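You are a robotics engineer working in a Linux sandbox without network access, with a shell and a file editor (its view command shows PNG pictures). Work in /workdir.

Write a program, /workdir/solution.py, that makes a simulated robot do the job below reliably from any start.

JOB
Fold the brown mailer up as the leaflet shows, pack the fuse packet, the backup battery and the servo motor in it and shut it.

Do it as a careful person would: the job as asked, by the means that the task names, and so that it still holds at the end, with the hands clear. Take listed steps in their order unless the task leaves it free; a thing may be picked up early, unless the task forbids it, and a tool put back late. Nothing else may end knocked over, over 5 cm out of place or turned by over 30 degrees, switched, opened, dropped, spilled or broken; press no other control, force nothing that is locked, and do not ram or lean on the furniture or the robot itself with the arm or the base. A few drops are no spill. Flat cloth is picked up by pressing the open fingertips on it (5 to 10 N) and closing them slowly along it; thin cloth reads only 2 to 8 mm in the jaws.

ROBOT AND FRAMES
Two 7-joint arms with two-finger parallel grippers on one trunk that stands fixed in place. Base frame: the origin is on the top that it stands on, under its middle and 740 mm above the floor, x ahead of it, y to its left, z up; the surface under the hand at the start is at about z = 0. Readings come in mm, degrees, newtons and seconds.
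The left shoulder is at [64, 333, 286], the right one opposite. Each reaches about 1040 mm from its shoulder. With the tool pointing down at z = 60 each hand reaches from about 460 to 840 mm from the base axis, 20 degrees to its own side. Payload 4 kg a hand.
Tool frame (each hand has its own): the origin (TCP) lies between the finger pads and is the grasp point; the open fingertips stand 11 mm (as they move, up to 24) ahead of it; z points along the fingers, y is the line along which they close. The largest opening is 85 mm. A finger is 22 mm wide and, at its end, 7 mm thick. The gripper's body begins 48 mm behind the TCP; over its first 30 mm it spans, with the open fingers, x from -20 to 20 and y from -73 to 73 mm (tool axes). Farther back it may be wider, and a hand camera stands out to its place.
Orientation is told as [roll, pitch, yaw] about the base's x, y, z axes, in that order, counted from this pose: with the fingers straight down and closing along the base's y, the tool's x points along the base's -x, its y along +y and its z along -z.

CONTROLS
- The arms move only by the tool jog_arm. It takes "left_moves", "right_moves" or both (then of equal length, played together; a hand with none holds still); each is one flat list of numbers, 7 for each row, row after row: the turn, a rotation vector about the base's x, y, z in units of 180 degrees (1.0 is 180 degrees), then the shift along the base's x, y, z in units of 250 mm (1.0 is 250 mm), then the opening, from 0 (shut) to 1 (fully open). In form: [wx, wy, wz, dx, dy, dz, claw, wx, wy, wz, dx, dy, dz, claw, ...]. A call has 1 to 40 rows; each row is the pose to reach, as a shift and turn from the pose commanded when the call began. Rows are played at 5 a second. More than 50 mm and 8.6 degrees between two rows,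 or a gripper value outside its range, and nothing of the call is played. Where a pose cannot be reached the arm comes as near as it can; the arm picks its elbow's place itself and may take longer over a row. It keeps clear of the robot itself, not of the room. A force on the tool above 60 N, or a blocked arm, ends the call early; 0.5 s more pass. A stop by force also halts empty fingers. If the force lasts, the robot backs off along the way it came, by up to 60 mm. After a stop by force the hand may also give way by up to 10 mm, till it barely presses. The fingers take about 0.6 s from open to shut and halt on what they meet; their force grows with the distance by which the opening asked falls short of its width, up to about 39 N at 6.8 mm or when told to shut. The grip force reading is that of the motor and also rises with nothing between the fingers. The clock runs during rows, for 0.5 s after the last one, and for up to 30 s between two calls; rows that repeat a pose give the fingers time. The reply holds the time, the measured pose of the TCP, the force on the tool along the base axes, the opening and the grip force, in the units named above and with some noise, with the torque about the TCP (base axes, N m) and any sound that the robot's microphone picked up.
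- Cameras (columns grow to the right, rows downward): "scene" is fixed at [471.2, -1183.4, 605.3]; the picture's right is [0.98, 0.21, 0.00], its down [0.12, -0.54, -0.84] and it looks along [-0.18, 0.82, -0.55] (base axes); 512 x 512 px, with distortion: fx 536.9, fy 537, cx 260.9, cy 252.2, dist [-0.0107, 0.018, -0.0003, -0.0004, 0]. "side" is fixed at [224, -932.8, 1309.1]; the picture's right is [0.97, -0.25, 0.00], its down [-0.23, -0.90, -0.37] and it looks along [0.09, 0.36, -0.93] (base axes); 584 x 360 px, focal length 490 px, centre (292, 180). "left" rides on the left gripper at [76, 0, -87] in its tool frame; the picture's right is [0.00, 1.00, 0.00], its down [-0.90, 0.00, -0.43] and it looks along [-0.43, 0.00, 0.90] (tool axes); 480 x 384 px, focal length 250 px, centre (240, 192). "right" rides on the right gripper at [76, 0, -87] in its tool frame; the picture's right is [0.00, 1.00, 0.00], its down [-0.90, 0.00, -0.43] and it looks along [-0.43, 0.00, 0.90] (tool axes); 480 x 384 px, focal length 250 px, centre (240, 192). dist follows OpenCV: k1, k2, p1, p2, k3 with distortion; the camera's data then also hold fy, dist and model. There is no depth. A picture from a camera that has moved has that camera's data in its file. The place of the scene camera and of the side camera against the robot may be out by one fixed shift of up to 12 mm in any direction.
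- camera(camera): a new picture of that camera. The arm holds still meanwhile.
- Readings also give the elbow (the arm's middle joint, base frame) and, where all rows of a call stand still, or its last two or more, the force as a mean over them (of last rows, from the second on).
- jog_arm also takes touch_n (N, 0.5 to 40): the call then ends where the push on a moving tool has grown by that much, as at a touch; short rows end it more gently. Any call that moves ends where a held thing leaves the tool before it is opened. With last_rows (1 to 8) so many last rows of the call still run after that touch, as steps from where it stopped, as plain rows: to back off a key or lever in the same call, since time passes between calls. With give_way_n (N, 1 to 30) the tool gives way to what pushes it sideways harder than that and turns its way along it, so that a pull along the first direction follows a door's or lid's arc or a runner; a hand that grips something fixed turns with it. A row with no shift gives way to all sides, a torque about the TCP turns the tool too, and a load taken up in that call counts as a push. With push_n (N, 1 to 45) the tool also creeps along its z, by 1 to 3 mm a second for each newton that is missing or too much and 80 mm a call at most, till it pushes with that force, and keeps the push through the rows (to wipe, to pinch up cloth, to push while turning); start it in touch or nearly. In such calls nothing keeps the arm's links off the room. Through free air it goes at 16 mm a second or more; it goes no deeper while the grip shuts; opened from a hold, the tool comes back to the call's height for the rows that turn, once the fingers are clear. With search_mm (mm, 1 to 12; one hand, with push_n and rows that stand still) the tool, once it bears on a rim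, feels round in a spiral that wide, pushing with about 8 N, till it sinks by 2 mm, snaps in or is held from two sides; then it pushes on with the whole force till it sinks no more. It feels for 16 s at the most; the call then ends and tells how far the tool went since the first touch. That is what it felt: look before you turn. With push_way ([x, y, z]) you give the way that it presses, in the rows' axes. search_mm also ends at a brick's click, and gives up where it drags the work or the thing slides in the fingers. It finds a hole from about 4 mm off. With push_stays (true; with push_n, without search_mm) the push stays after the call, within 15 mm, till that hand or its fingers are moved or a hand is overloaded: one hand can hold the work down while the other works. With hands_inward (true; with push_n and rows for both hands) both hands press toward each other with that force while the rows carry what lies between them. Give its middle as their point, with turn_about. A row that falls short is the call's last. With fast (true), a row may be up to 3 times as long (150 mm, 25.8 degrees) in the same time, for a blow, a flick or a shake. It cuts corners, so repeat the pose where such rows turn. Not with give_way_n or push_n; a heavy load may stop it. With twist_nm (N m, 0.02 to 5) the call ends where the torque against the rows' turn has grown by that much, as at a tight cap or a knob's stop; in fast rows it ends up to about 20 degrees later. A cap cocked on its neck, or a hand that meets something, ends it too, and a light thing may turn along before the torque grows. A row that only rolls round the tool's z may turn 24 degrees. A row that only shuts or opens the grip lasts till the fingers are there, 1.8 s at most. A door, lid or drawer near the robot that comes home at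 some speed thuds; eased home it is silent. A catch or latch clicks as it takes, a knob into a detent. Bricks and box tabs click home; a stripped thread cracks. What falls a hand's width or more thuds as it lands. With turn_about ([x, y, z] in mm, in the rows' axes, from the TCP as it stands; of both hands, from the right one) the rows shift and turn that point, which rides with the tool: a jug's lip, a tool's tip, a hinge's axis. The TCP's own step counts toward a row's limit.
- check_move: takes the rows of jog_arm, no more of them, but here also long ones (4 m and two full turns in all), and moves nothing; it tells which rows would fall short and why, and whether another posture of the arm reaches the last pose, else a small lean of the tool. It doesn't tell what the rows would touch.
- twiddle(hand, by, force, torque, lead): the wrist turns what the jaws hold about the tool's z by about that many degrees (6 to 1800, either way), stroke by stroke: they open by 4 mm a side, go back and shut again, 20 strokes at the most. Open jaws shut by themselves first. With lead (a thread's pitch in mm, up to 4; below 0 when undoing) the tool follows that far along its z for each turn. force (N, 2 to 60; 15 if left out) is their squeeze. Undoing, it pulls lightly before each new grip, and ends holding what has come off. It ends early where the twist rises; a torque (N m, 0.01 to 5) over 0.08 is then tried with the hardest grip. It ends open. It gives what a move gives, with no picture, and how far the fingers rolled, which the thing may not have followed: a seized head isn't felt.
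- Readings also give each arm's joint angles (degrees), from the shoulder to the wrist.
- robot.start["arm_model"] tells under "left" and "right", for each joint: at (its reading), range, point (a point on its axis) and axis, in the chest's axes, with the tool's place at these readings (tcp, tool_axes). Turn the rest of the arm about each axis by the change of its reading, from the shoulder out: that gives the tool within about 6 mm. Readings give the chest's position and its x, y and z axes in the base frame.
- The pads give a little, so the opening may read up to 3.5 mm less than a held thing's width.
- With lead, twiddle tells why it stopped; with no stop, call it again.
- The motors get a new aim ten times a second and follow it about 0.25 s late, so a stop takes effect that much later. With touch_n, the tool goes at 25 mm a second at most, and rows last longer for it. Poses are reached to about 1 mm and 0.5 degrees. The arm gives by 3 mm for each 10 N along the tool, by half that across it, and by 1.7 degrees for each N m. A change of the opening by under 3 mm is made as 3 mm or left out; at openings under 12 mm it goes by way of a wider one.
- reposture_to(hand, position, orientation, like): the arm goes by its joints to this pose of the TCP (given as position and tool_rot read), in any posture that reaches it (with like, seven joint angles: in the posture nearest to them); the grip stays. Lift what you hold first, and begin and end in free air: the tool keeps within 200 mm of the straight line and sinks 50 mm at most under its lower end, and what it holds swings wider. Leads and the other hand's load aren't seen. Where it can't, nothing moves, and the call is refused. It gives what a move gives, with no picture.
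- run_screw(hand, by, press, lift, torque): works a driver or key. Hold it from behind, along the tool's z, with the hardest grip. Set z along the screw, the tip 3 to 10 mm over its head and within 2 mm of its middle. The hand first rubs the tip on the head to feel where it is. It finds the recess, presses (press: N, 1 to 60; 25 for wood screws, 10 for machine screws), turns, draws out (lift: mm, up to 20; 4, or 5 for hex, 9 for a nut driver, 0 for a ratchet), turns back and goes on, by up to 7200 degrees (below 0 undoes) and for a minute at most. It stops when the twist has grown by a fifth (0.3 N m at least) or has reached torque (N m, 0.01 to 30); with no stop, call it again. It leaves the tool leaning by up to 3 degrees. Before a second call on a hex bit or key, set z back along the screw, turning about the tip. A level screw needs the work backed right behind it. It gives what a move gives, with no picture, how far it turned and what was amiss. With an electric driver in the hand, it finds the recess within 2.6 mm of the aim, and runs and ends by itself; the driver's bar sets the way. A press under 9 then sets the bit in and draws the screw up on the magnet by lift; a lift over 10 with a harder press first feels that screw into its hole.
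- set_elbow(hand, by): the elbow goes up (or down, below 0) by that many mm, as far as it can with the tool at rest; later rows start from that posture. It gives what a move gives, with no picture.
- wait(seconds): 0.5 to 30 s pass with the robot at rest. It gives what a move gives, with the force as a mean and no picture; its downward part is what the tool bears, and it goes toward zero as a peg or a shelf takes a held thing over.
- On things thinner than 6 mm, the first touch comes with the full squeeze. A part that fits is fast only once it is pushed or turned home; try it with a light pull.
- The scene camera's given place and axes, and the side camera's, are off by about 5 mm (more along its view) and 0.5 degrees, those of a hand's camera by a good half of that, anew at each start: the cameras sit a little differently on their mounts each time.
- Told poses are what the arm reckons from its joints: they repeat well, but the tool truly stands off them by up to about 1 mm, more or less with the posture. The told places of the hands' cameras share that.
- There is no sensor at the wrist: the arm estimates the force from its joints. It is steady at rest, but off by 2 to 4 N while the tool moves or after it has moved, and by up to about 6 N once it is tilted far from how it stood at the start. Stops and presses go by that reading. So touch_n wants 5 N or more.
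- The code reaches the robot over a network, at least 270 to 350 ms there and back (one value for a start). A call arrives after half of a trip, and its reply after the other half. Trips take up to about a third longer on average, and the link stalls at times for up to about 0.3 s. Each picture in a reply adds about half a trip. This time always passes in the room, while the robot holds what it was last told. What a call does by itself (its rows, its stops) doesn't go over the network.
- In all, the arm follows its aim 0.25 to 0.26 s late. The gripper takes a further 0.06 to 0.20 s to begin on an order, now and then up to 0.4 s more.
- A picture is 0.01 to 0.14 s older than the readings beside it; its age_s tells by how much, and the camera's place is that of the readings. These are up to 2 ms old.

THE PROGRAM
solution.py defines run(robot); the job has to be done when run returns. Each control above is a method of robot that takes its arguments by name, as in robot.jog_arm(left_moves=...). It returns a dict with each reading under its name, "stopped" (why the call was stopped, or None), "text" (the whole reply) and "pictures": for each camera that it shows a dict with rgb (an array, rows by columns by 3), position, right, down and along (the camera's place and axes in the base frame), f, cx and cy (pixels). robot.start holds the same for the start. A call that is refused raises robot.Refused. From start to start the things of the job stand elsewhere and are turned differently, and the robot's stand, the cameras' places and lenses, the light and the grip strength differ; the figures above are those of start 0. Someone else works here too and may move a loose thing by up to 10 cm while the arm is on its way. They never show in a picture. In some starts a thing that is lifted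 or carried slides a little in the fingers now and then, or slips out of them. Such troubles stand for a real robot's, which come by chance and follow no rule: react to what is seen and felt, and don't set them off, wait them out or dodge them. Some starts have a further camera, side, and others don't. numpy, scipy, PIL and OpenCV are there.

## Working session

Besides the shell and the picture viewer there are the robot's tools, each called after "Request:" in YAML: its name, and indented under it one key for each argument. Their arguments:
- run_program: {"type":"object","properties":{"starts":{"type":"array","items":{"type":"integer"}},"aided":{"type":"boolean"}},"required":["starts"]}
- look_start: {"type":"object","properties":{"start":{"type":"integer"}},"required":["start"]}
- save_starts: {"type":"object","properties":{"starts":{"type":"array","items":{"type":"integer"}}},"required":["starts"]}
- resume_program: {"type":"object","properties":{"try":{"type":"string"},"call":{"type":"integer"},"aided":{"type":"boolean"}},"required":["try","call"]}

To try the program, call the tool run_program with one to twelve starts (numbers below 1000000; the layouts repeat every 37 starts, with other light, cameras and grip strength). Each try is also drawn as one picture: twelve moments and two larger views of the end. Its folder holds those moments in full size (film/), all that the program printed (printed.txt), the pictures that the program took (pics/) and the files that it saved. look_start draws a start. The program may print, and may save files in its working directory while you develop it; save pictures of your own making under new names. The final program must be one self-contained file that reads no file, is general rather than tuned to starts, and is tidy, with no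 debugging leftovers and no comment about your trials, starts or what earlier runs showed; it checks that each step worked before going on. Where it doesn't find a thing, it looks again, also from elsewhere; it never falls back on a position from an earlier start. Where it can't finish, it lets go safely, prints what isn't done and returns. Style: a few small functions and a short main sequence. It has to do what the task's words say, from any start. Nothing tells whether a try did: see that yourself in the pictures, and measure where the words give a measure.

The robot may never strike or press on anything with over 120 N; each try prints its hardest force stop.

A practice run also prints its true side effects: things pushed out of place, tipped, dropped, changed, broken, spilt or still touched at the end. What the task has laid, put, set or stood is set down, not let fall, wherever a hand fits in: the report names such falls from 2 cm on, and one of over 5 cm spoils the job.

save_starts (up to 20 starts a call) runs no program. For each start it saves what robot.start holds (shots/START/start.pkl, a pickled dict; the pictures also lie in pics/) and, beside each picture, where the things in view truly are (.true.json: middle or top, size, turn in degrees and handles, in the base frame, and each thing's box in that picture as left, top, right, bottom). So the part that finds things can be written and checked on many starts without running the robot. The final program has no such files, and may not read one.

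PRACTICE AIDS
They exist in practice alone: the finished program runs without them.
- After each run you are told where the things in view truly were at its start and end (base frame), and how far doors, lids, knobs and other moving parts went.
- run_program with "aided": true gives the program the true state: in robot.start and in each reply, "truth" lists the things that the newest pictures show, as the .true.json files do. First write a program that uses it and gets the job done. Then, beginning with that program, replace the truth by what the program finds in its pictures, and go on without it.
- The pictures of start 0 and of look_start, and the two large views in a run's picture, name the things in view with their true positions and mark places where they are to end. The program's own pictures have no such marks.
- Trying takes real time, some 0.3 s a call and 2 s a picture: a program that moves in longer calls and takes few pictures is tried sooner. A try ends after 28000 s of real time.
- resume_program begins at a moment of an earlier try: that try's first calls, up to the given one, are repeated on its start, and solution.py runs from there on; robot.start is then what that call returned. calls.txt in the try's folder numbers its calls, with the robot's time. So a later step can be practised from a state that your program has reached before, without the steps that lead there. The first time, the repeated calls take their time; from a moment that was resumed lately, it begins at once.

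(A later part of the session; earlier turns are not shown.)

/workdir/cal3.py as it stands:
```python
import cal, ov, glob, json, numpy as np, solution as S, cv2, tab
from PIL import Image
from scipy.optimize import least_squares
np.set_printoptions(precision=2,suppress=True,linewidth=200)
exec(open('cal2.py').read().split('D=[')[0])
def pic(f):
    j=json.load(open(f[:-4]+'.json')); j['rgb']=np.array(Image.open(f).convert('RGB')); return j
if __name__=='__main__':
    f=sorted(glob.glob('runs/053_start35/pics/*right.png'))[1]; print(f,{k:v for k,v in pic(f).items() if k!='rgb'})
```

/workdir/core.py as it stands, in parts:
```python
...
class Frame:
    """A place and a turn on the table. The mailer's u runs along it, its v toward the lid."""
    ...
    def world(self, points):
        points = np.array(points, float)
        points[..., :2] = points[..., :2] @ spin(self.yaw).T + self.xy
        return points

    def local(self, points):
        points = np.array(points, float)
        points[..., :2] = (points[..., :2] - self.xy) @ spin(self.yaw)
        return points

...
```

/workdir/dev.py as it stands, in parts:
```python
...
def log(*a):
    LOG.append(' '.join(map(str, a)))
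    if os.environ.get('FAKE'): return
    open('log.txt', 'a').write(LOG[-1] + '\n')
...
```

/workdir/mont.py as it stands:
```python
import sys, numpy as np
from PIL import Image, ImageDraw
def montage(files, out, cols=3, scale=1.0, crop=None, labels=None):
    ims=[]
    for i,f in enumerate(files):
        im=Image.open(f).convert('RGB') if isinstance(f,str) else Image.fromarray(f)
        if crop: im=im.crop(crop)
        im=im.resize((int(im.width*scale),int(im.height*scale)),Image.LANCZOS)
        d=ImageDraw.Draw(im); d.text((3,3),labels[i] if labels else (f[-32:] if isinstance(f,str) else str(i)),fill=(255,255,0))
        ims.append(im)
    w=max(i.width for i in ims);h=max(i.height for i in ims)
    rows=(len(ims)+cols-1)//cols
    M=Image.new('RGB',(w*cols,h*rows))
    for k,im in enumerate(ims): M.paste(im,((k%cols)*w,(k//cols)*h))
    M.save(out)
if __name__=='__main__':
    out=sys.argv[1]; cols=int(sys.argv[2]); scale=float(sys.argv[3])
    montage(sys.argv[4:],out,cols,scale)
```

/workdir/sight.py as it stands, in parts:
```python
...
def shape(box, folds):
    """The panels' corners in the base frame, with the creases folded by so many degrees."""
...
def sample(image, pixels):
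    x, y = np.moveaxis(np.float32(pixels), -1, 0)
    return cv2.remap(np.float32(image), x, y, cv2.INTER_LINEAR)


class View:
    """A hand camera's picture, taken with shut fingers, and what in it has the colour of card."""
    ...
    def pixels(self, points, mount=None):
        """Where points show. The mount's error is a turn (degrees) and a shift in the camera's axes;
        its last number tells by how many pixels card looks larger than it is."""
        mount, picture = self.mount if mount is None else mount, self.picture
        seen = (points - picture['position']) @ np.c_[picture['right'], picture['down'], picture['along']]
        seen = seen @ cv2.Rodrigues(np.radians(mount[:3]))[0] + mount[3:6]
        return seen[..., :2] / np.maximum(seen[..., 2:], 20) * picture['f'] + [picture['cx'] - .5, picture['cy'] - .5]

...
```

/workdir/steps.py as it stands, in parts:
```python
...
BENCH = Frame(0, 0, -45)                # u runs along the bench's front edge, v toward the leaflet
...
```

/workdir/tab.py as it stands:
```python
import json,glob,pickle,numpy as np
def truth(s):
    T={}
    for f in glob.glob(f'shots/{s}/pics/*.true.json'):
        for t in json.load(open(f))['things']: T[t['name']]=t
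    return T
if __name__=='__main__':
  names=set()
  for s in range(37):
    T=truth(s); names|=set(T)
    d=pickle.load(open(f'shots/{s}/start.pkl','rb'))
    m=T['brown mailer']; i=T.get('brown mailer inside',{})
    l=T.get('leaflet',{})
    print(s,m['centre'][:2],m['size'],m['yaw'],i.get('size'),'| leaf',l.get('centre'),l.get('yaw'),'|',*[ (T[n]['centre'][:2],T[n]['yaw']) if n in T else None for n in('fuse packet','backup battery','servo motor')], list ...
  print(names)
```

Request:
run_program:
  starts: [33,23,35,9]
  aided: true

```text
start 33: the program ran to its end; ended at 343 s after 123 calls; force stops 1, the hardest at 60 N; side effects: spares mailer front is still touched; picture: runs/054_start33/film.png
truly, at the start (base frame, mm): brown mailer middle [318.0, -444.0, 2.0], turned -69.0 degrees; fuse packet middle [503.0, -657.0, 9.0], turned -113.0 degrees; brown mailer inside top [322.0, -442.0, 3.0], turned -69.0 degrees; backup battery middle [641.0, -555.0, 9.0], turned -105.0 degrees; servo motor middle [449.0, -722.0, 9.0], turned 118.0 degrees; leaflet middle [607.0, -165.0, 133.0], turned -42.0 degrees; brown mailer right back ear middle [443.0, -526.0, 2.0], turned to 0.0 degrees (shut 90.0, open 0.0); brown mailer right lid wing middle [523.0, -485.0, 2.0], turned to 0.0 degrees (shut 90.0, open 0.0); brown mailer right outer wall middle [364.0, -565.0, 2.0], turned to -0.0 degrees (shut 90.0, open 0.0); brown mailer back wall middle [402.0, -412.0, 2.0], turned to -0.0 degrees (shut 90.0, open 0.0); brown mailer right wall top middle [376.0, -598.0, 2.0], turned to 0.0 degrees (shut 90.0, open 0.0); brown mailer lid middle [484.0, -382.0, 2.0], turned to -0.0 degrees (shut 90.0, open 0.0); brown mailer right inner wall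 middle [388.0, -630.0, 2.0], turned to 0.0 degrees (shut 90.0, open 0.0); brown mailer right front ear middle [278.0, -587.0, 2.0], turned to -0.0 degrees (shut 90.0, open 0.0); brown mailer tuck flap middle [562.0, -352.0, 2.0], turned to -0.0 degrees (shut 90.0, open 0.0); brown mailer front wall middle [235.0, -475.0, 2.0], turned to 0.0 degrees (shut 90.0, open 0.0)
truly, at the end (base frame, mm): brown mailer middle [387.0, -331.0, 2.0], turned -54.0 degrees; fuse packet middle [503.0, -657.0, 9.0], turned -113.0 degrees; brown mailer inside top [390.0, -329.0, 3.0], turned -54.0 degrees; backup battery middle [641.0, -555.0, 9.0], turned -105.0 degrees; servo motor middle [449.0, -722.0, 9.0], turned 118.0 degrees; brown mailer left front ear middle [302.0, -270.0, 33.0], turned to 80.2 degrees (shut 90.0, open 0.0); brown mailer front wall middle [340.0, -365.0, 33.0], turned to 89.2 degrees (shut 90.0, open 0.0); brown mailer left outer wall middle [310.0, -226.0, 2.0], turned to 0.5 degrees (shut 90.0, open 0.0); brown mailer left back ear middle [358.0, -229.0, 35.0], turned to 79.5 degrees (shut 90.0, open 0.0); brown mailer left wall top middle [289.0, -198.0, 2.0], turned to 0.9 degrees (shut 90.0, open 0.0); brown mailer right wall top middle [469.0, -443.0, 54.0], turned to 32.5 degrees (shut 90.0, open 0.0); brown mailer right inner wall middle [452.0, -420.0, 70.0], turned to 72.3 degrees (shut 90.0, open 0.0); brown mailer right lid wing middle [505.0, -381.0, 120.0], turned to -0.3 degrees (shut 90.0, open 0.0); brown mailer left lid wing middle [375.0, -203.0, 120.0], turned to -0.4 degrees (shut 90.0, open 0.0); brown mailer back wall middle [437.0, -294.0, 33.0], turned to 81.8 degrees (shut 90.0, open 0.0); brown mailer left inner wall middle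 [269.0, -170.0, 3.0], turned to 0.0 degrees (shut 90.0, open 0.0)
truly, parts that move: brown mailer right back ear turns from 90 (shut) to 0 (open) degrees: 0 at the start, -27.8 to 144.6 on the way, 89.6 at the end; brown mailer right lid wing turns from 90 (shut) to 0 (open) degrees: 0 at the start, -0.3 to 1.4 on the way, -0.3 at the end; brown mailer right outer wall turns from 90 (shut) to 0 (open) degrees: -0 at the start, -0.1 to 90.4 on the way, 90.1 at the end; brown mailer back wall turns from 90 (shut) to 0 (open) degrees: -0 at the start, -0 to 148.2 on the way, 81.8 at the end; brown mailer right wall top turns from 90 (shut) to 0 (open) degrees: 0 at the start, -0.1 to 62.8 on the way, 32.5 at the end; brown mailer lid turns from 90 (shut) to 0 (open) degrees: -0 at the start, -0 to 27.9 on the way, 9.8 at the end; brown mailer right inner wall turns from 90 (shut) to 0 (open) degrees: 0 at the start, 0 to 131.1 on the way, 72.3 at the end; brown mailer right front ear turns from 90 (shut) to 0 (open) degrees: -0 at the start, -8.2 to 150.5 on the way, 89.6 at the end

start 23: the program ran to its end; ended at 373 s after 144 calls; force stops 0; side effects: spares mailer front is still touched; picture: runs/054_start23/film.png
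truly, at the start (base frame, mm): brown mailer middle [223.0, -398.0, 2.0], turned -44.0 degrees; fuse packet middle [377.0, -708.0, 9.0], turned 135.0 degrees; brown mailer inside top [226.0, -395.0, 3.0], turned -44.0 degrees; backup battery middle [550.0, -539.0, 9.0], turned 103.0 degrees; servo motor middle [444.0, -617.0, 9.0], turned 150.0 degrees; leaflet middle [597.0, -165.0, 133.0], turned -52.0 degrees; brown mailer right inner wall middle [366.0, -537.0, 2.0], turned to 0.0 degrees (shut 90.0, open 0.0); brown mailer right wall top middle [341.0, -513.0, 2.0], turned to 0.0 degrees (shut 90.0, open 0.0); brown mailer right outer wall middle [316.0, -489.0, 2.0], turned to -0.0 degrees (shut 90.0, open 0.0); brown mailer right back ear middle [371.0, -419.0, 2.0], turned to 0.0 degrees (shut 90.0, open 0.0); brown mailer right front ear middle [248.0, -545.0, 2.0], turned to -0.0 degrees (shut 90.0, open 0.0); brown mailer right lid wing middle [426.0, -348.0, 2.0], turned to 0.0 degrees (shut 90.0, open 0.0); brown mailer tuck flap middle [405.0, -212.0, 2.0], turned to -0.0 degrees (shut 90.0, open 0.0); brown mailer back wall middle [286.0, -334.0, 2.0], turned to -0.0 degrees (shut 90.0, open 0.0); brown mailer front wall middle [161.0, -461.0, 2.0], turned to 0.0 degrees (shut 90.0, open 0.0); brown mailer lid middle [346.0, -272.0, 2.0], turned to -0.0 degrees (shut 90.0, open 0.0)
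truly, at the end (base frame, mm): brown mailer middle [379.0, -334.0, 2.0], turned -54.0 degrees; fuse packet middle [421.0, -711.0, 9.0], turned 45.0 degrees; brown mailer inside top [382.0, -331.0, 3.0], turned -54.0 degrees; backup battery middle [571.0, -561.0, 9.0], turned 45.0 degrees; servo motor middle [471.0, -657.0, 9.0], turned 45.0 degrees; brown mailer left front ear middle [295.0, -273.0, 32.0], turned to 82.7 degrees (shut 90.0, open 0.0); brown mailer front wall middle [332.0, -367.0, 33.0], turned to 89.7 degrees (shut 90.0, open 0.0); brown mailer left outer wall middle [303.0, -228.0, 2.0], turned to 0.5 degrees (shut 90.0, open 0.0); brown mailer left back ear middle [351.0, -232.0, 35.0], turned to 80.0 degrees (shut 90.0, open 0.0); brown mailer left wall top middle [283.0, -200.0, 2.0], turned to 0.8 degrees (shut 90.0, open 0.0); brown mailer right wall top middle [460.0, -446.0, 54.0], turned to 35.4 degrees (shut 90.0, open 0.0); brown mailer right lid wing middle [495.0, -386.0, 120.0], turned to -0.2 degrees (shut 90.0, open 0.0); brown mailer right inner wall middle [443.0, -423.0, 68.0], turned to 73.5 degrees (shut 90.0, open 0.0); brown mailer back wall middle [429.0, -298.0, 33.0], turned to 82.7 degrees (shut 90.0, open 0.0); brown mailer left lid wing middle [367.0, -206.0, 120.0], turned to -0.6 degrees (shut 90.0, open 0.0); brown mailer left inner wall middle [263.0, -172.0, 3.0], turned to -0.0 degrees (shut 90.0, open 0.0)
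truly, parts that move: brown mailer right inner wall turns from 90 (shut) to 0 (open) degrees: 0 at the start, 0 to 133.7 on the way, 73.5 at the end; brown mailer right wall top turns from 90 (shut) to 0 (open) degrees: 0 at the start, 0 to 68 on the way, 35.4 at the end; brown mailer right outer wall turns from 90 (shut) to 0 (open) degrees: -0 at the start, -0 to 90.4 on the way, 90 at the end; brown mailer right back ear turns from 90 (shut) to 0 (open) degrees: 0 at the start, -27.8 to 146.9 on the way, 89.6 at the end; brown mailer right front ear turns from 90 (shut) to 0 (open) degrees: -0 at the start, -9.5 to 149.5 on the way, 89.6 at the end; brown mailer right lid wing turns from 90 (shut) to 0 (open) degrees: 0 at the start, -0.2 to 1.3 on the way, -0.2 at the end; brown mailer tuck flap turns from 90 (shut) to 0 (open) degrees: -0 at the start, -0 to 9.9 on the way, 1.1 at the end; brown mailer back wall turns from 90 (shut) to 0 (open) degrees: -0 at the start, -0 to 148 on the way, 82.7 at the end

start 35: the program ran to its end; ended at 353 s after 131 calls; force stops 0; side effects: spares mailer front is still touched; picture: runs/054_start35/film.png
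truly, at the start (base frame, mm): brown mailer middle [311.0, -368.0, 2.0], turned 79.0 degrees; fuse packet middle [536.0, -481.0, 9.0], turned -110.0 degrees; brown mailer inside top [307.0, -368.0, 3.0], turned 79.0 degrees; backup battery middle [640.0, -520.0, 9.0], turned 40.0 degrees; servo motor middle [411.0, -607.0, 9.0], turned -174.0 degrees; leaflet middle [618.0, -188.0, 133.0], turned -49.0 degrees; brown mailer left front ear middle [373.0, -504.0, 2.0], turned to -0.0 degrees (shut 90.0, open 0.0); model arm hand middle [820.0, -681.0, 270.0], turned to -0.0 degrees (shut -15.0, open 90.0); model arm forearm middle [820.0, -670.0, 213.0], turned to -0.0 degrees (shut -15.0, open 95.0); brown mailer front wall middle [398.0, -386.0, 2.0], turned to 0.0 degrees (shut 90.0, open 0.0); brown mailer left wall top middle [279.0, -530.0, 2.0], turned to 0.0 degrees (shut 90.0, open 0.0); brown mailer left inner wall middle [272.0, -564.0, 2.0], turned to 0.0 degrees (shut 90.0, open 0.0); brown mailer left outer wall middle [286.0, -496.0, 2.0], turned to -0.0 degrees (shut 90.0, open 0.0); model arm upper link middle [820.0, -660.0, 129.0], turned to -0.0 degrees (shut -15.0, open 55.0); brown mailer right inner wall middle [350.0, -173.0, 2.0], turned to 0.0 degrees (shut 90.0, open 0.0); brown mailer right wall top middle [343.0, -207.0, 2.0], turned to 0.0 degrees (shut 90.0, open 0.0)
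truly, at the end (base frame, mm): brown mailer middle [383.0, -332.0, 2.0], turned -53.0 degrees; fuse packet middle [565.0, -566.0, 9.0], turned -135.0 degrees; brown mailer inside top [386.0, -330.0, 3.0], turned -53.0 degrees; backup battery middle [640.0, -520.0, 9.0], turned 40.0 degrees; servo motor middle [469.0, -666.0, 9.0], turned -135.0 degrees; brown mailer left front ear middle [298.0, -274.0, 32.0], turned to 84.3 degrees (shut 90.0, open 0.0); brown mailer front wall middle [337.0, -367.0, 33.0], turned to 89.8 degrees (shut 90.0, open 0.0); brown mailer left outer wall middle [304.0, -229.0, 2.0], turned to 0.7 degrees (shut 90.0, open 0.0); brown mailer left back ear middle [353.0, -231.0, 35.0], turned to 81.8 degrees (shut 90.0, open 0.0); brown mailer left wall top middle [283.0, -201.0, 3.0], turned to 0.9 degrees (shut 90.0, open 0.0); brown mailer right wall top middle [467.0, -442.0, 54.0], turned to 30.2 degrees (shut 90.0, open 0.0); brown mailer right inner wall middle [451.0, -421.0, 72.0], turned to 71.7 degrees (shut 90.0, open 0.0); brown mailer right lid wing middle [510.0, -374.0, 120.0], turned to 1.0 degrees (shut 90.0, open 0.0); brown mailer back wall middle [433.0, -294.0, 33.0], turned to 81.0 degrees (shut 90.0, open 0.0); brown mailer left lid wing middle [376.0, -198.0, 120.0], turned to 0.6 degrees (shut 90.0, open 0.0); brown mailer left inner wall middle [262.0, -174.0, 4.0], turned to 0.0 degrees (shut 90.0, open 0.0)
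truly, parts that move: brown mailer left front ear turns from 90 (shut) to 0 (open) degrees: -0 at the start, -12.9 to 150.8 on the way, 84.3 at the end; model arm hand turns from -15 (shut) to 90 (open) degrees: -0 at the start, -0 to -0 on the way, -0 at the end; model arm forearm turns from -15 (shut) to 95 (open) degrees: -0 at the start, -0 to -0 on the way, -0 at the end; brown mailer front wall turns from 90 (shut) to 0 (open) degrees: 0 at the start, 0 to 141.1 on the way, 89.8 at the end; brown mailer left wall top turns from 90 (shut) to 0 (open) degrees: 0 at the start, -0.1 to 1.3 on the way, 0.9 at the end; brown mailer left inner wall turns from 90 (shut) to 0 (open) degrees: 0 at the start, -0.1 to 0 on the way, 0 at the end; brown mailer left outer wall turns from 90 (shut) to 0 (open) degrees: -0 at the start, -0.1 to 0.7 on the way, 0.7 at the end; model arm upper link turns from -15 (shut) to 55 (open) degrees: -0 at the start, -0 to -0 on the way, -0 at the end

start 9: the program ran to its end; ended at 404 s after 151 calls; force stops 0; side effects: screen cloth was pushed out of place; spares mailer front is still touched; picture: runs/054_start9/film.png
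truly, at the start (base frame, mm): brown mailer middle [307.0, -325.0, 2.0], turned 74.0 degrees; fuse packet middle [594.0, -437.0, 9.0], turned -83.0 degrees; brown mailer inside top [303.0, -324.0, 3.0], turned 74.0 degrees; backup battery middle [504.0, -503.0, 9.0], turned -132.0 degrees; servo motor middle [550.0, -596.0, 9.0], turned -3.0 degrees; leaflet middle [593.0, -135.0, 133.0], turned -45.0 degrees; brown mailer left front ear middle [358.0, -465.0, 2.0], turned to 0.0 degrees (shut 90.0, open 0.0); brown mailer front wall middle [392.0, -350.0, 2.0], turned to 0.0 degrees (shut 90.0, open 0.0); brown mailer left outer wall middle [271.0, -450.0, 2.0], turned to -0.0 degrees (shut 90.0, open 0.0); brown mailer left wall top middle [262.0, -484.0, 2.0], turned to 0.0 degrees (shut 90.0, open 0.0); brown mailer left inner wall middle [253.0, -517.0, 2.0], turned to 0.0 degrees (shut 90.0, open 0.0); brown mailer right inner wall middle [361.0, -134.0, 2.0], turned to 0.0 degrees (shut 90.0, open 0.0); brown mailer right front ear middle [424.0, -233.0, 2.0], turned to 0.0 degrees (shut 90.0, open 0.0); brown mailer right wall top middle [352.0, -167.0, 2.0], turned to 0.0 degrees (shut 90.0, open 0.0); brown mailer left back ear middle [190.0, -417.0, 2.0], turned to -0.0 degrees (shut 90.0, open 0.0); brown mailer back wall middle [221.0, -301.0, 2.0], turned to 0.1 degrees (shut 90.0, open 0.0)
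truly, at the end (base frame, mm): brown mailer middle [382.0, -332.0, 2.0], turned -53.0 degrees; fuse packet middle [645.0, -485.0, 9.0], turned -135.0 degrees; brown mailer inside top [386.0, -330.0, 4.0], turned -53.0 degrees; backup battery middle [490.0, -643.0, 9.0], turned -135.0 degrees; servo motor middle [550.0, -596.0, 9.0], turned -3.0 degrees; brown mailer left front ear middle [298.0, -274.0, 32.0], turned to 84.4 degrees (shut 90.0, open 0.0); brown mailer front wall middle [336.0, -367.0, 33.0], turned to 89.6 degrees (shut 90.0, open 0.0); brown mailer left outer wall middle [304.0, -229.0, 2.0], turned to 0.8 degrees (shut 90.0, open 0.0); brown mailer left back ear middle [352.0, -231.0, 35.0], turned to 80.5 degrees (shut 90.0, open 0.0); brown mailer right wall top middle [466.0, -443.0, 55.0], turned to 32.0 degrees (shut 90.0, open 0.0); brown mailer left wall top middle [283.0, -201.0, 2.0], turned to 1.0 degrees (shut 90.0, open 0.0); brown mailer right inner wall middle [449.0, -420.0, 71.0], turned to 73.0 degrees (shut 90.0, open 0.0); brown mailer right lid wing middle [503.0, -379.0, 122.0], turned to 0.0 degrees (shut 90.0, open 0.0); brown mailer back wall middle [432.0, -295.0, 33.0], turned to 81.7 degrees (shut 90.0, open 0.0); brown mailer left lid wing middle [370.0, -203.0, 120.0], turned to -0.0 degrees (shut 90.0, open 0.0); brown mailer left inner wall middle [263.0, -173.0, 3.0], turned to -0.0 degrees (shut 90.0, open 0.0)
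truly, parts that move: brown mailer left front ear turns from 90 (shut) to 0 (open) degrees: 0 at the start, -12.2 to 152.1 on the way, 84.4 at the end; brown mailer front wall turns from 90 (shut) to 0 (open) degrees: 0 at the start, 0 to 140.8 on the way, 89.6 at the end; brown mailer left outer wall turns from 90 (shut) to 0 (open) degrees: -0 at the start, -0.1 to 0.8 on the way, 0.8 at the end; brown mailer left wall top turns from 90 (shut) to 0 (open) degrees: 0 at the start, -0.1 to 1.8 on the way, 1 at the end; brown mailer left inner wall turns from 90 (shut) to 0 (open) degrees: 0 at the start, -0.1 to 0 on the way, -0 at the end; brown mailer right inner wall turns from 90 (shut) to 0 (open) degrees: 0 at the start, 0 to 132.1 on the way, 73 at the end; brown mailer right front ear turns from 90 (shut) to 0 (open) degrees: 0 at the start, -0.7 to 151.3 on the way, 89.7 at the end; brown mailer right wall top turns from 90 (shut) to 0 (open) degrees: 0 at the start, 0 to 61.5 on the way, 32 at the end
```

```bash
cd /workdir; cat > lg.sh <<'E'
#!/bin/bash
# lg.sh run pattern : filtered logs of all starts of a run
for d in runs/$1_start*; do echo "== ${d##*_}"; grep -E "$2" $d/log.txt | sed -e 's/L[FB]E=[78][0-9] //g' -e 's/front=\(89\|90\) //' -e 's/  */ /g' -e 's/ J3 [-0-9]*//' | cut -c1-${3:-170}; done
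E
chmod +x lg.sh; ./lg.sh 054 'jog_arm|TROUBLE|AGAIN|dragged| edge | curl | swing | press | rest | E |latched|c25|p110'
```

```text
== start23
#43 t99 dragged err[ 0.1 -4.7 5.5] short=54.68 | 
#52 t119 edge err[3.4 1.3 1.3] | | r [ 75 -117 0] F[ 2 -17 -1] gap 0.0
#75 t179 edge err[ 0.6 -1.5 -0.2] | front=83 | r [-38 286 2] F[ 1 8 -1] gap 52.5
#76 t182 c25 err[ 1.5 -1.3 -0.2] | back=3 front=83 lid=26 tuck=10 | r [-39 258 96] F[ 2 10 0] gap 52.8
#78 t190 p110 err[ 1.2 -2.3 -0.2] | back=98 front=83 lid=22 tuck=3 | r [-42 -24 185] F[-2 1 1] gap 51.5
#129 t325 edge err[-8.8 -1.6 0.1] | back=81 RBE=81 RFE=83 | r [223 -18 2] F[9 2 0] gap 52.0
#131 t330 curl err[-4.1 -0.1 0.1] | RBE=81 RFE=83 RIW=93 RWT=12 | r [155 -18 52] F[-1 1 2] gap 51.2
#133 t338 swing err[-4.1 -0.1 0.1] | RBE=83 RFE=87 RIW=80 ROW=61 RWT=11 | r [ 98 -18 79] F[1 0 1] gap 0.0
#136 t349 press err[-4.1 -0.1 0.1] | lid=9 RBE=102 RFE=88 RIW=101 ROW=68 RWT=13 | r [ 83 -17 66] F[ 1 -2 29] gap 0.0
#137 t354 rest err[-3.3 -0.7 0.1] | RBE=81 RFE=85 RIW=59 ROW=36 RWT=5
#139 t362 E err[-3.3 -0.7 0.1] | back=82 RBE=90 RFE=90 RIW=134 ROW=90 RWT=13 | r [ 85 -18 33] F[-4 -1 2] gap 34.8
#142 t369 latched err[-1. -1.1 0.1] tilt 1 clicks=0 | back=83 RBE=90 RFE=90 RIW=112 ROW=90 RWT=68 | r [ 94 -18 9] F[-6 1 -4] gap 9.2
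== start33
 #17 jog_arm ['stopped in row 5 (left hand): the force on the tool passed its limit at 60 N (the readings are from after the stop); the commanded pose is now the measured
#17 t47 TROUBLE what=raising the front wall why=a hand was held up (stopped in row 5 (left hand): the force on the tool passed its limit at 60 N (the readings are from af
#23 t64 AGAIN what=raising the front wall | 
#31 t84 edge err[3.5 2.1 1.4] | | r [ 73 -117 0] F[ 5 -16 1] gap 0.0
#54 t145 edge err[ 2.6 -2.2 0.6] | front=82 | r [-39 285 2] F[2 8 0] gap 52.5
#55 t149 c25 err[ 2.3 -1.1 -0.4] | back=2 front=82 lid=28 tuck=10 | r [-39 258 96] F[ 4 10 3] gap 52.8
#57 t156 p110 err[ 2.1 -4.3 -0.4] | back=97 front=82 lid=23 tuck=3 | r [-41 -24 185] F[ 0 2 -1] gap 51.6
#108 t293 edge err[-6.9 0.9 -0.1] | back=81 RBE=80 RFE=82 | r [224 -18 2] F[ 8 0 -1] gap 51.9
#110 t298 curl err[-3.5 2.1 -0.1] | RBE=80 RFE=82 RIW=93 RWT=12 | r [156 -18 53] F[1 1 0] gap 51.6
#112 t307 swing err[-3.5 2.1 -0.1] | RBE=84 RFE=88 RIW=75 ROW=69 RWT=11 | r [ 98 -19 77] F[ 2 -1 1] gap 0.0
#115 t319 press err[-4.1 1.3 -0.1] | RBE=99 RFE=89 RIW=97 ROW=81 RWT=18 | r [ 85 -18 69] F[ 3 -5 32] gap 0.0
#116 t324 rest err[-2.7 1.5 -0.1] | RBE=80 RFE=85 RIW=56 ROW=44 RWT=7
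#118 t331 E err[-2.7 1.5 -0.1] | back=82 RBE=90 RFE=90 RIW=131 ROW=90 RWT=15 | r [ 85 -19 34] F[-1 -1 1] gap 34.8
#121 t338 latched err[-0.5 1.1 -0.1] tilt 1 clicks=0 | back=82 RBE=90 RFE=90 RIW=118 ROW=90 RWT=62 | r [ 95 -18 9] F[ 0 1 -6] gap 9.3
== start35
#37 t90 edge err[-1.1 1.9 -0.6] | front=3 | r [ -72 -118 4] F[ -2 -17 0] gap 0.0
#60 t154 edge err[ 0.5 -3.4 0.4] | front=84 | r [-40 285 3] F[ 3 7 -2] gap 52.0
#61 t157 c25 err[ 0.1 -2.7 0.4] | back=3 front=84 lid=26 tuck=10 | r [-39 258 97] F[4 9 3] gap 52.0
#63 t165 p110 err[ 0. -5.8 -0.6] | back=97 front=84 lid=23 tuck=3 | r [-41 -24 185] F[ 1 2 -1] gap 50.8
#116 t304 edge err[-9.1 0.4 0.7] | back=80 RBE=79 RFE=82 | r [223 -17 2] F[ 8 -1 -2] gap 51.6
#118 t308 curl err[-4.9 0.9 -0.3] | RBE=79 RFE=82 RIW=94 RWT=12 | r [155 -18 53] F[1 0 0] gap 51.6
#120 t317 swing err[-5.7 1.5 -0.3] | RBE=82 RFE=88 RIW=79 ROW=64 RWT=11 | r [ 98 -18 77] F[ 3 -1 0] gap 0.0
#123 t329 press err[-5.7 1.5 -0.3] | RBE=97 RFE=88 RIW=97 ROW=75 RWT=16 | r [ 86 -17 68] F[ 4 -5 31] gap 0.0
#124 t334 rest err[-4.9 0.9 -0.3] | back=81 RBE=79 RFE=85 RIW=56 ROW=40 RWT=5
#126 t341 E err[-4.9 0.9 -0.3] | back=80 RBE=90 RFE=90 RIW=130 ROW=90 RWT=18 | r [ 85 -18 34] F[-2 0 4] gap 34.4
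#129 t349 latched err[-2.7 0.5 -0.3] clicks=0 | back=81 RBE=90 RFE=90 RIW=121 ROW=90 RWT=59 | r [ 93 -18 8] F[-5 -1 -4] gap 9.2
== start9
#37 t88 edge err[-0.4 0.2 -0.3] | front=3 | r [ -72 -119 3] F[ -2 -17 0] gap 0.0
#60 t150 edge err[ 1.3 -2. 0.3] | front=83 LWT=2 | r [-40 271 6] F[-2 2 4] gap 52.5
#61 t153 c25 err[ 1.3 13.7 0.3] | front=83 LWT=2 | r [-40 254 92] F[-3 1 1] gap 51.3
#63 t160 p110 err[ 1.3 13.7 0.3] | front=83 LWT=2 | r [-40 -23 183] F[-1 1 0] gap 51.3
#74 t195 AGAIN what=raising the back wall | front=83
#82 t213 edge err[ 0.1 -2.3 0.3] | front=83 | r [-39 286 2] F[ 1 7 -1] gap 52.5
#83 t216 c25 err[ 0.7 -2.9 -0.7] | back=3 front=83 lid=26 tuck=11 | r [-39 258 96] F[ 2 11 5] gap 52.8
#85 t224 p110 err[ 0.5 -6. -0.7] | back=98 front=83 lid=22 tuck=3 | r [-42 -25 184] F[-1 1 1] gap 51.3
#136 t355 edge err[-9.2 -1. -0.1] | back=81 RBE=79 RFE=80 | r [222 -19 2] F[ 8 3 -1] gap 52.5
#138 t360 curl err[-4.4 0.3 -0.1] | RBE=79 RFE=82 RIW=97 RWT=11 | r [154 -19 53] F[-1 1 1] gap 51.9
#140 t368 swing err[-4.4 0.3 -0.1] | RBE=83 RFE=88 RIW=79 ROW=65 RWT=11 | r [ 98 -19 77] F[ 0 -1 2] gap 0.0
#143 t380 press err[-4.4 0.3 -0.1] tilt 1 | RBE=99 RFE=88 RIW=98 ROW=76 RWT=15 | r [ 85 -18 67] F[ 2 -3 32] gap 0.0
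#144 t384 rest err[-4.4 0.3 -0.1] | RBE=79 RFE=85 RIW=57 ROW=41 RWT=5
#146 t392 E err[-3. 0.5 -0.1] | back=81 RBE=90 RFE=90 RIW=132 ROW=90 RWT=14 | r [ 84 -19 33] F[-4 1 1] gap 32.7
#149 t400 latched err[-2.2 -0.1 -0.1] clicks=0 | back=82 RBE=90 RFE=90 RIW=118 ROW=90 RWT=61 | r [ 94 -18 8] F[-4 2 -3] gap 9.3
```

```bash
cd /workdir && grep -l click runs/0[34]*/printed.txt; for r in 041 042 043; do echo == $r; cut -c1-200 runs/${r}_start33/printed.txt | sed -e 's/ \[[-0-9, ]*\] -[0-9.]*//' -e 's/L[FB]E=[789][0-9] //g' | head -24; done; grep -n "def swing" -A14 old/*.py seq*.py | head -60
```

```text
runs/038_start33/printed.txt
runs/043_start33/printed.txt
runs/046_start33/printed.txt
== 041
over t92 back=140 front=83 LBE=-6 lid=9 RBE=-5 | r [-22  25  26] F[-1 11 18]
dwell t105 back=147 front=83 LBE=-27 lid=9 RBE=-27
free t108 back=88 front=83 LBE=-12 lid=9 | r [-22 150  90] F[1 1 0]
     resync left [ 0.7 10.1  1.3  0.1 -1.7  0.1  0.   0.   0. ]
     resync right [ 1.1  2.7 -0.7 -0.1  0.5  0.7  0.   0.   0. ]
back done t113 LBE=-12 lid=9
     resync left [ 1.4 -0.9  0.1 -0.  -0.  -0.1  0.   0.   0. ]
pinched t121 back=85 front=90 lid=9 RBE=-12 | r [ 75 -57  38] F[0 1 1] gap 2.7
slid t124 back=84 front=90 lid=9 RBE=-12 | r [ 74 -57  39] F[ 1 -2  2] gap 3.3
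emax t132 back=81 front=90 LBE=-12 LFE=154 | l [-67 -31  10] F[-3  5 -2]
emax t142 back=84 front=90 LBE=147 | l [-68  29   9] F[-2  0  1]
     resync left [-1.6 -0.3 -0.9  0.1 -0.3  0.   0.   0.   0. ]
holds t150 back=82 front=90 RBE=-12 | l [-65 -57  38] F[2 0 0] gap 2.7
emax t164 tilt 1 back=80 front=89 RBE=-12 RFE=151 | r [ 67 -30  10] F[2 2 0]
emax t174 tilt 1 back=84 front=89 RBE=146 RFE=84 | r [66 31 10] F[ 2 -3  0]
edge t183 box [-7.  1.  3.] [2, 0, 0, 82, 90, None, None] s,z 127 3 F [ 8.  1. -1.] 51.6 
lift t185 box [-6.  0.  2.] [4, 9, 8, 82, 90, None, None] s,z 124 27 F [ 7.  1. -0.] 51.6 
curl t188 box [-2.  2.  3.] [2, 16, 85, 82, 90, None, None] s,z 58 53 F [3. 0. 1.] 50.7 
     resync right [-2.6  3.4 -0.8  0.6 -0.4  0.5  0.   0.   0. ]
rest t191 box [-2.  1.  3.] [1, 5, 41, None, 89, 82, None] s,z 136 17 F [2. 1. 0.] 0.0 
swing t196 box [-2.  2.  3.] [76, 11, 64, 88, 90, None, None] s,z 0 78 F [3. 1. 2.] 0.0 
rot t200 box [-2.  0.  3.] [89, 10, 63, 90, 90, None, None] s,z -3 76 F [1. 1. 2.] 0.0 
c t202 box [-2.  0.  2.] [90, 19, 74, 90, 90, None, None] s,z -6 71 F [ 3. -2. 22.] 0.0 
e t208 box [-2.  0.  2.] [90, 83, 42, 91, 90, None, None] s,z -12 66 F [ 8. -2. 27.] 0.0 
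== 042
w t258 box [-1.  1.  2.] [90, 42, 128, 90, None, None, None] s,z -4 29 F [5. 2. 6.] 17.1 
    grip 2.8
G t260 box [-1.  1.  2.] [90, 55, 123, 90, None, None, None] s,z -3 26 F [3. 2. 3.] 9.9 
    grip 11.8
down t263 box [-1.  1.  2.] [90, 60, 120, 90, None, None, None] s,z -3 20 F [-4.  4. 16.] 9.3 
    grip 11.5
down t265 box [-1.  1.  2.] [90, 61, 119, 90, 89, None, None] s,z -3 8 F [-4.  2. 16.] 9.3 
    grip 11.7
down t266 box [-1.  1.  2.] [90, 61, 119, 90, 89, None, None] s,z -3 3 F [-6.  2. 20.] 9.3 
    grip 10.8
o t268 box [-0.  1.  3.] [90, 54, 119, 90, None, None, None] s,z -1 6 F [ 1. -0. -1.] 25.5 
    grip 0.1
w t270 box [-2.  2.  7.] [90, 53, 123, 90, None, None, None] s,z 0 24 F [ 1.  1. -2.] 15.9 
    grip 1.3
G t272 box [-5.  2.  7.] [90, 58, 121, 90, None, None, None] s,z 0 23 F [5. 1. 0.] 9.6 
    grip 20.4
down t275 box [-5.  2.  2.] [90, 60, 119, 90, None, None, None] s,z 1 12 F [-6.  1.  7.] 9.3 
    grip 19.2
down t277 box [-4.  2.  2.] [90, 61, 119, 90, None, None, None] s,z 1 12 F [-14.   4.  25.] 9.3 
    grip 19.6
down t279 box [-4.  2.  2.] [90, 61, 119, 90, None, None, None] s,z 1 7 F [-16.   5.  29.] 9.3 
    grip 21.1
o t280 box [-4.  2.  3.] [90, 51, 118, 90, None, None, None] s,z -1 6 F [1. 0. 0.] 26.4 
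    grip 0.2
== 043
F t222 box [-2.  1.  3.] [89, 76, 88, 89, 89, None, None] s,z -8 32 F [-0.  1. -0.] 20.1 
    grip 2.0
   #2 jog_arm ['heard: click, click']
G t227 box [-2.  1.  3.] [90, 80, 100, 90, 90, None, None] s,z -4 9 F [-4.  1. 22.] 9.3 ['heard: click, click']
    grip 17.9
o t229 box [-2.  1.  3.] [90, 80, 100, 90, 90, None, None] s,z -3 9 F [-0. -1. -1.] 14.4 
    grip 0.6
o t231 box [-2.  1.  3.] [90, 80, 100, 90, 90, 88, None] s,z -10 11 F [ 2.  1. -1.] 40.5 
    grip 0.2
old/steps_053.py:421:    def swing(self):
old/steps_053.py-422-        """Swings the wall upright and presses its rim over the ears."""
old/steps_053.py-423-        tip, flat, pad = self.tip, self.flat, self.pad
old/steps_053.py-424-        self.go(tip(100, 16, 40), *[tip(*polar(np.interp(fold, [20, 60], [73, 77]), fold), np.interp(fold, [50, 90], [40, 10]))
old/steps_053.py-425-                                    for fold in (12, *range(20, 91, 10))], step=13)
old/steps_053.py-426-        note(self.arms, 'swing', self.box, hand=self.hand)  # dev
old/steps_053.py-427-        self.go(flat(13, 78), flat(-3, 76), step=5)
old/steps_053.py-428-        self.go(flat(-5, 67), flat(-10, 62), step=3)
old/steps_053.py-429-        self.go(flat(-15, 58), flat(-19, 54), step=3, rest=20)
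old/steps_053.py-430-        note(self.arms, 'press', self.box, hand=self.hand)  # dev
old/steps_053.py-431-        self.arms.fly(self.hand, flat(-10, 75), flat(15, 100), self.at(75, 100, 20), pad(110, 60, 35, 30), pad(100, 30, 35, 30), step=20)
old/steps_053.py-432-        note(self.arms, 'rest', self.box)  # dev
old/steps_053.py-433-
old/steps_053.py-434-    def latch(self):
old/steps_053.py-435-        """Gathers both walls between the jaws and wipes the inner one down till its tabs click home."""
```

```bash
cd /workdir && sed -n '12,18p' runs/054_start33/calls.txt | tr '\n' ';'; ls runs/054_start9/film | tr '\n' ' '; python3 - <<'E'
import tab
for s in (9,35,17,0,24,36):
    T=tab.truth(s); print(s,[(n,t['centre'],t.get('size'),t.get('corners')) for n,t in T.items() if 'cloth' in n])
import collections
print(collections.Counter(n for s in range(37) for n in tab.truth(s) if 'mailer' not in n))
E
python3 mont.py v/a.png 3 0.75 start0/pics/000_scene.png shots/9/pics/000_scene.png $(ls runs/054_start9/film/* | sed -n '3,6p')
```

```text
12 34.1 s jog_arm;13 38.6 s jog_arm;14 40.7 s jog_arm;15 43.2 s jog_arm;16 45.1 s jog_arm;17 46.8 s jog_arm;18 48.3 s jog_arm;00_0s.png 01_20s.png 02_46s.png 03_70s.png 04_92s.png 05_124s.png 06_150s.png 07_193s.png 08_228s.png 09_278s.png 10_350s.png 11_404s.png 9 []
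35 []
17 []
0 [('pink cloth', [146.0, -24.0, 17.0], None, [[116.0, 59.0, 6.0], [69.0, -75.0, 10.0], [165.0, -98.0, 1.0], [256.0, 24.0, 9.0]])]
24 []
36 [('pink cloth', [146.0, -24.0, 17.0], None, [[116.0, 59.0, 6.0], [69.0, -75.0, 10.0], [165.0, -98.0, 0.0], [256.0, 24.0, 9.0]])]
Counter({'fuse packet': 37, 'backup battery': 37, 'servo motor': 37, 'leaflet': 36, 'pink cloth': 13, 'model arm hand': 11, 'model arm forearm': 7, 'model arm upper link': 2})
```

View /workdir/v/a.png

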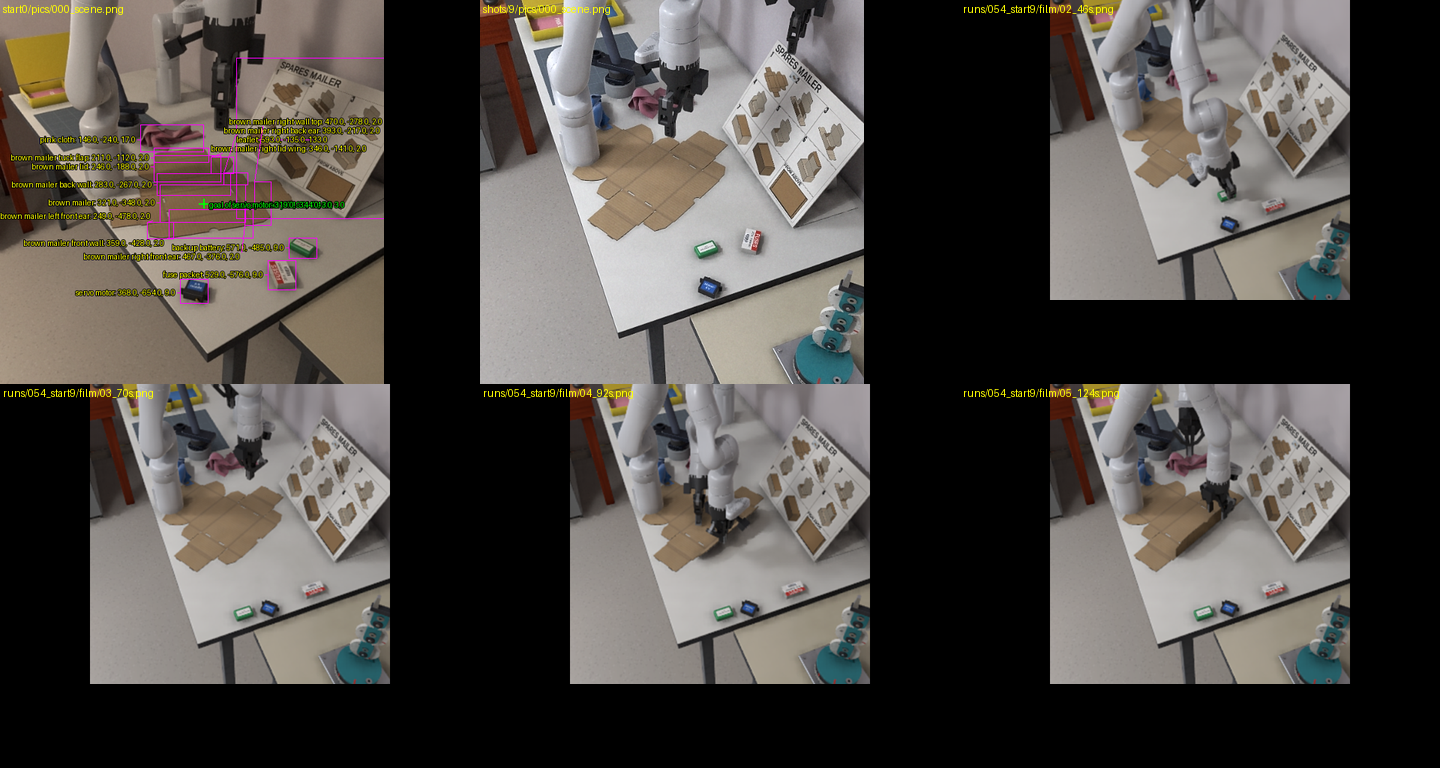

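```bash
cd /workdir && python3 - <<'E'
import mont,glob
F=sorted(glob.glob('runs/054_start9/film/*'))
mont.montage([F[k] for k in (1,5,6,11)],'v/a.png',4,1.6,crop=(70,30,270,230))
E
grep -E '^#(3[0-9]|4[0-9]|5[0-9]) ' runs/054_start9/log.txt | cut -c1-150
```

```text
#31 t70 inspect err[ 1.5  0.8 -0.3] share=0.73 | 
#37 t88 edge err[-0.4  0.2 -0.3]  | front=3 | r [ -72 -119    3] F[ -2 -17   0] gap 0.0 J3 3
#38 t92 lifted err[-0.7  1.2 -0.3]  | front=50 | r [-72 -97  49] F[ -3 -12   7] gap 0.0 J3 5
#41 t109 over err[-0.4 -0.2 -1.3]  | front=141 LFE=-12
#45 t119 inspect err[0.8 0.7 0.3] share=0.74 front=82.37 | front=84
#47 t121 inspect err[0.9 0.6 0.3] share=0.7 front=82.2 | front=84
#49 t125 pinch gap=2.7 | front=90
#54 t135 inspect err[ 0.4 -1.7  0.3] share=0.77 front=81.49 | front=84
```

View /workdir/v/a.png

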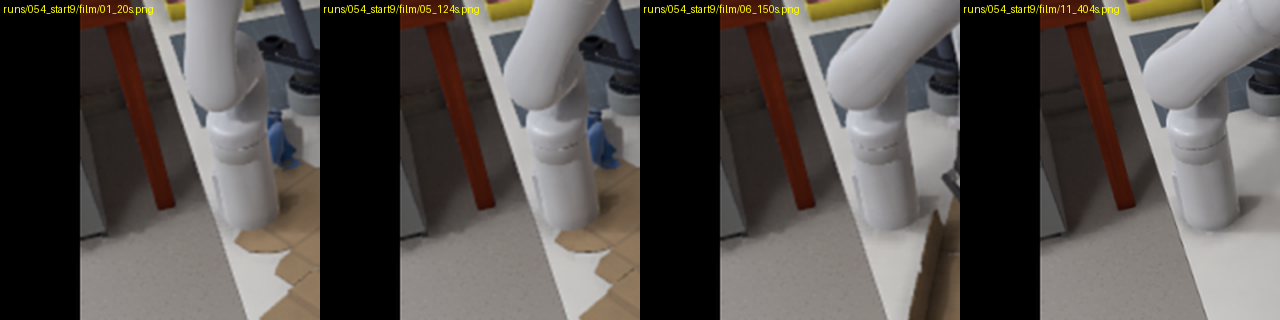

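```bash
cd /workdir && python3 - <<'E'
import cal3, glob, numpy as np, solution as S, mont, cv2, tab
ims=[]
for r,k in(('054_start9',1),('054_start35',1),('054_start23',1)):
    f=sorted(glob.glob(f'runs/{r}/pics/*right.png'))[k]; v=S.View(cal3.pic(f),np.zeros(7))
    g=np.mgrid[40:440,-300:250].T[::-1].astype(float); P=S.BENCH.world(np.dstack([g,np.full(g.shape[:2],3)]))
    im=np.uint8(S.sample(v.picture['rgb'],v.pixels(P))).copy()
    for a in range(100,440,100): cv2.line(im,(a-40,0),(a-40,550),(255,0,0))
    for b in range(-200,250,100): cv2.line(im,(0,249-b),(400,249-b),(255,0,0))
    ims.append(im)
mont.montage(ims,'v/a.png',3,.8)
for s in range(37):
    t=tab.truth(s)['brown mailer']; F=S.Frame(*t['centre'][:2],t['yaw']); C=S.BENCH.local(np.vstack(S.shape(F,{})))
    print(s,S.BENCH.local(F.xy).round(),t['yaw']+45,C[C[:,0].argmin(),:2].round(),end=' | ')
E
```

```text
0 [473. -19.] 70.0 [181.  18.] | 1 [ 462. -115.] -14.0 [ 227. -110.] | 2 [ 463. -138.] 5.0 [ 230. -106.] | 3 [546. -79.] -17.0 [312. -62.] | 4 [ 463. -145.] -19.0 [ 230. -120.] | 5 [ 537. -127.] 6.0 [304. -99.] | 6 [558. -87.] 38.0 [321. -13.] | 7 [491. -85.] 31.0 [265.  17.] | 8 [ 498. -160.] -5.0 [ 265. -192.] | 9 [447. -13.] 119.0 [163. -81.] | 10 [ 507. -152.] 17.0 [ 273. -169.] | 11 [490. -71.] -26.0 [261. -18.] | 12 [ 510. -127.] -26.0 [281. -73.] | 13 [435. -97.] -5.0 [ 202. -129.] | 14 [ 443. -100.] 8.0 [209. -81.] | 15 [479. -88.] 10.0 [244. -77.] | 16 [ 482. -151.] -11.0 [ 247. -158.] | 17 [594. -30.] 89.0 [306. -90.] | 18 [582. -87.] 17.0 [ 348. -104.] | 19 [ 501. -120.] 1.0 [271. -72.] | 20 [ 461. -126.] 6.0 [228. -98.] | 21 [ 472. -125.] -18.0 [ 238. -104.] | 22 [448. -86.] 11.0 [214. -79.] | 23 [ 439. -124.] 1.0 [209. -76.] | 24 [488. -14.] 70.0 [196.  23.] | 25 [517. -53.] 60.0 [235.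  20.] | 26 [546. -92.] -1.0 [ 316. -140.] | 27 [ 471. -117.] -28.0 [244. -56.] | 28 [ 457. -103.] 23.0 [ 226. -145.] | 29 [463. -56.] 28.0 [ 237. -117.] | 30 [ 491. -103.] 1.0 [262. -55.] | 31 [ 441. -119.] -5.0 [ 209. -151.] | 32 [ 517. -128.] 3.0 [285. -88.] | 33 [539. -89.] -24.0 [308. -43.] | 34 [462. -94.] 0.0 [ 233. -146.] | 35 [480. -40.] 124.0 [ 204. -133.] | 36 [458. -18.] 71.0 [166.  14.] | 
```

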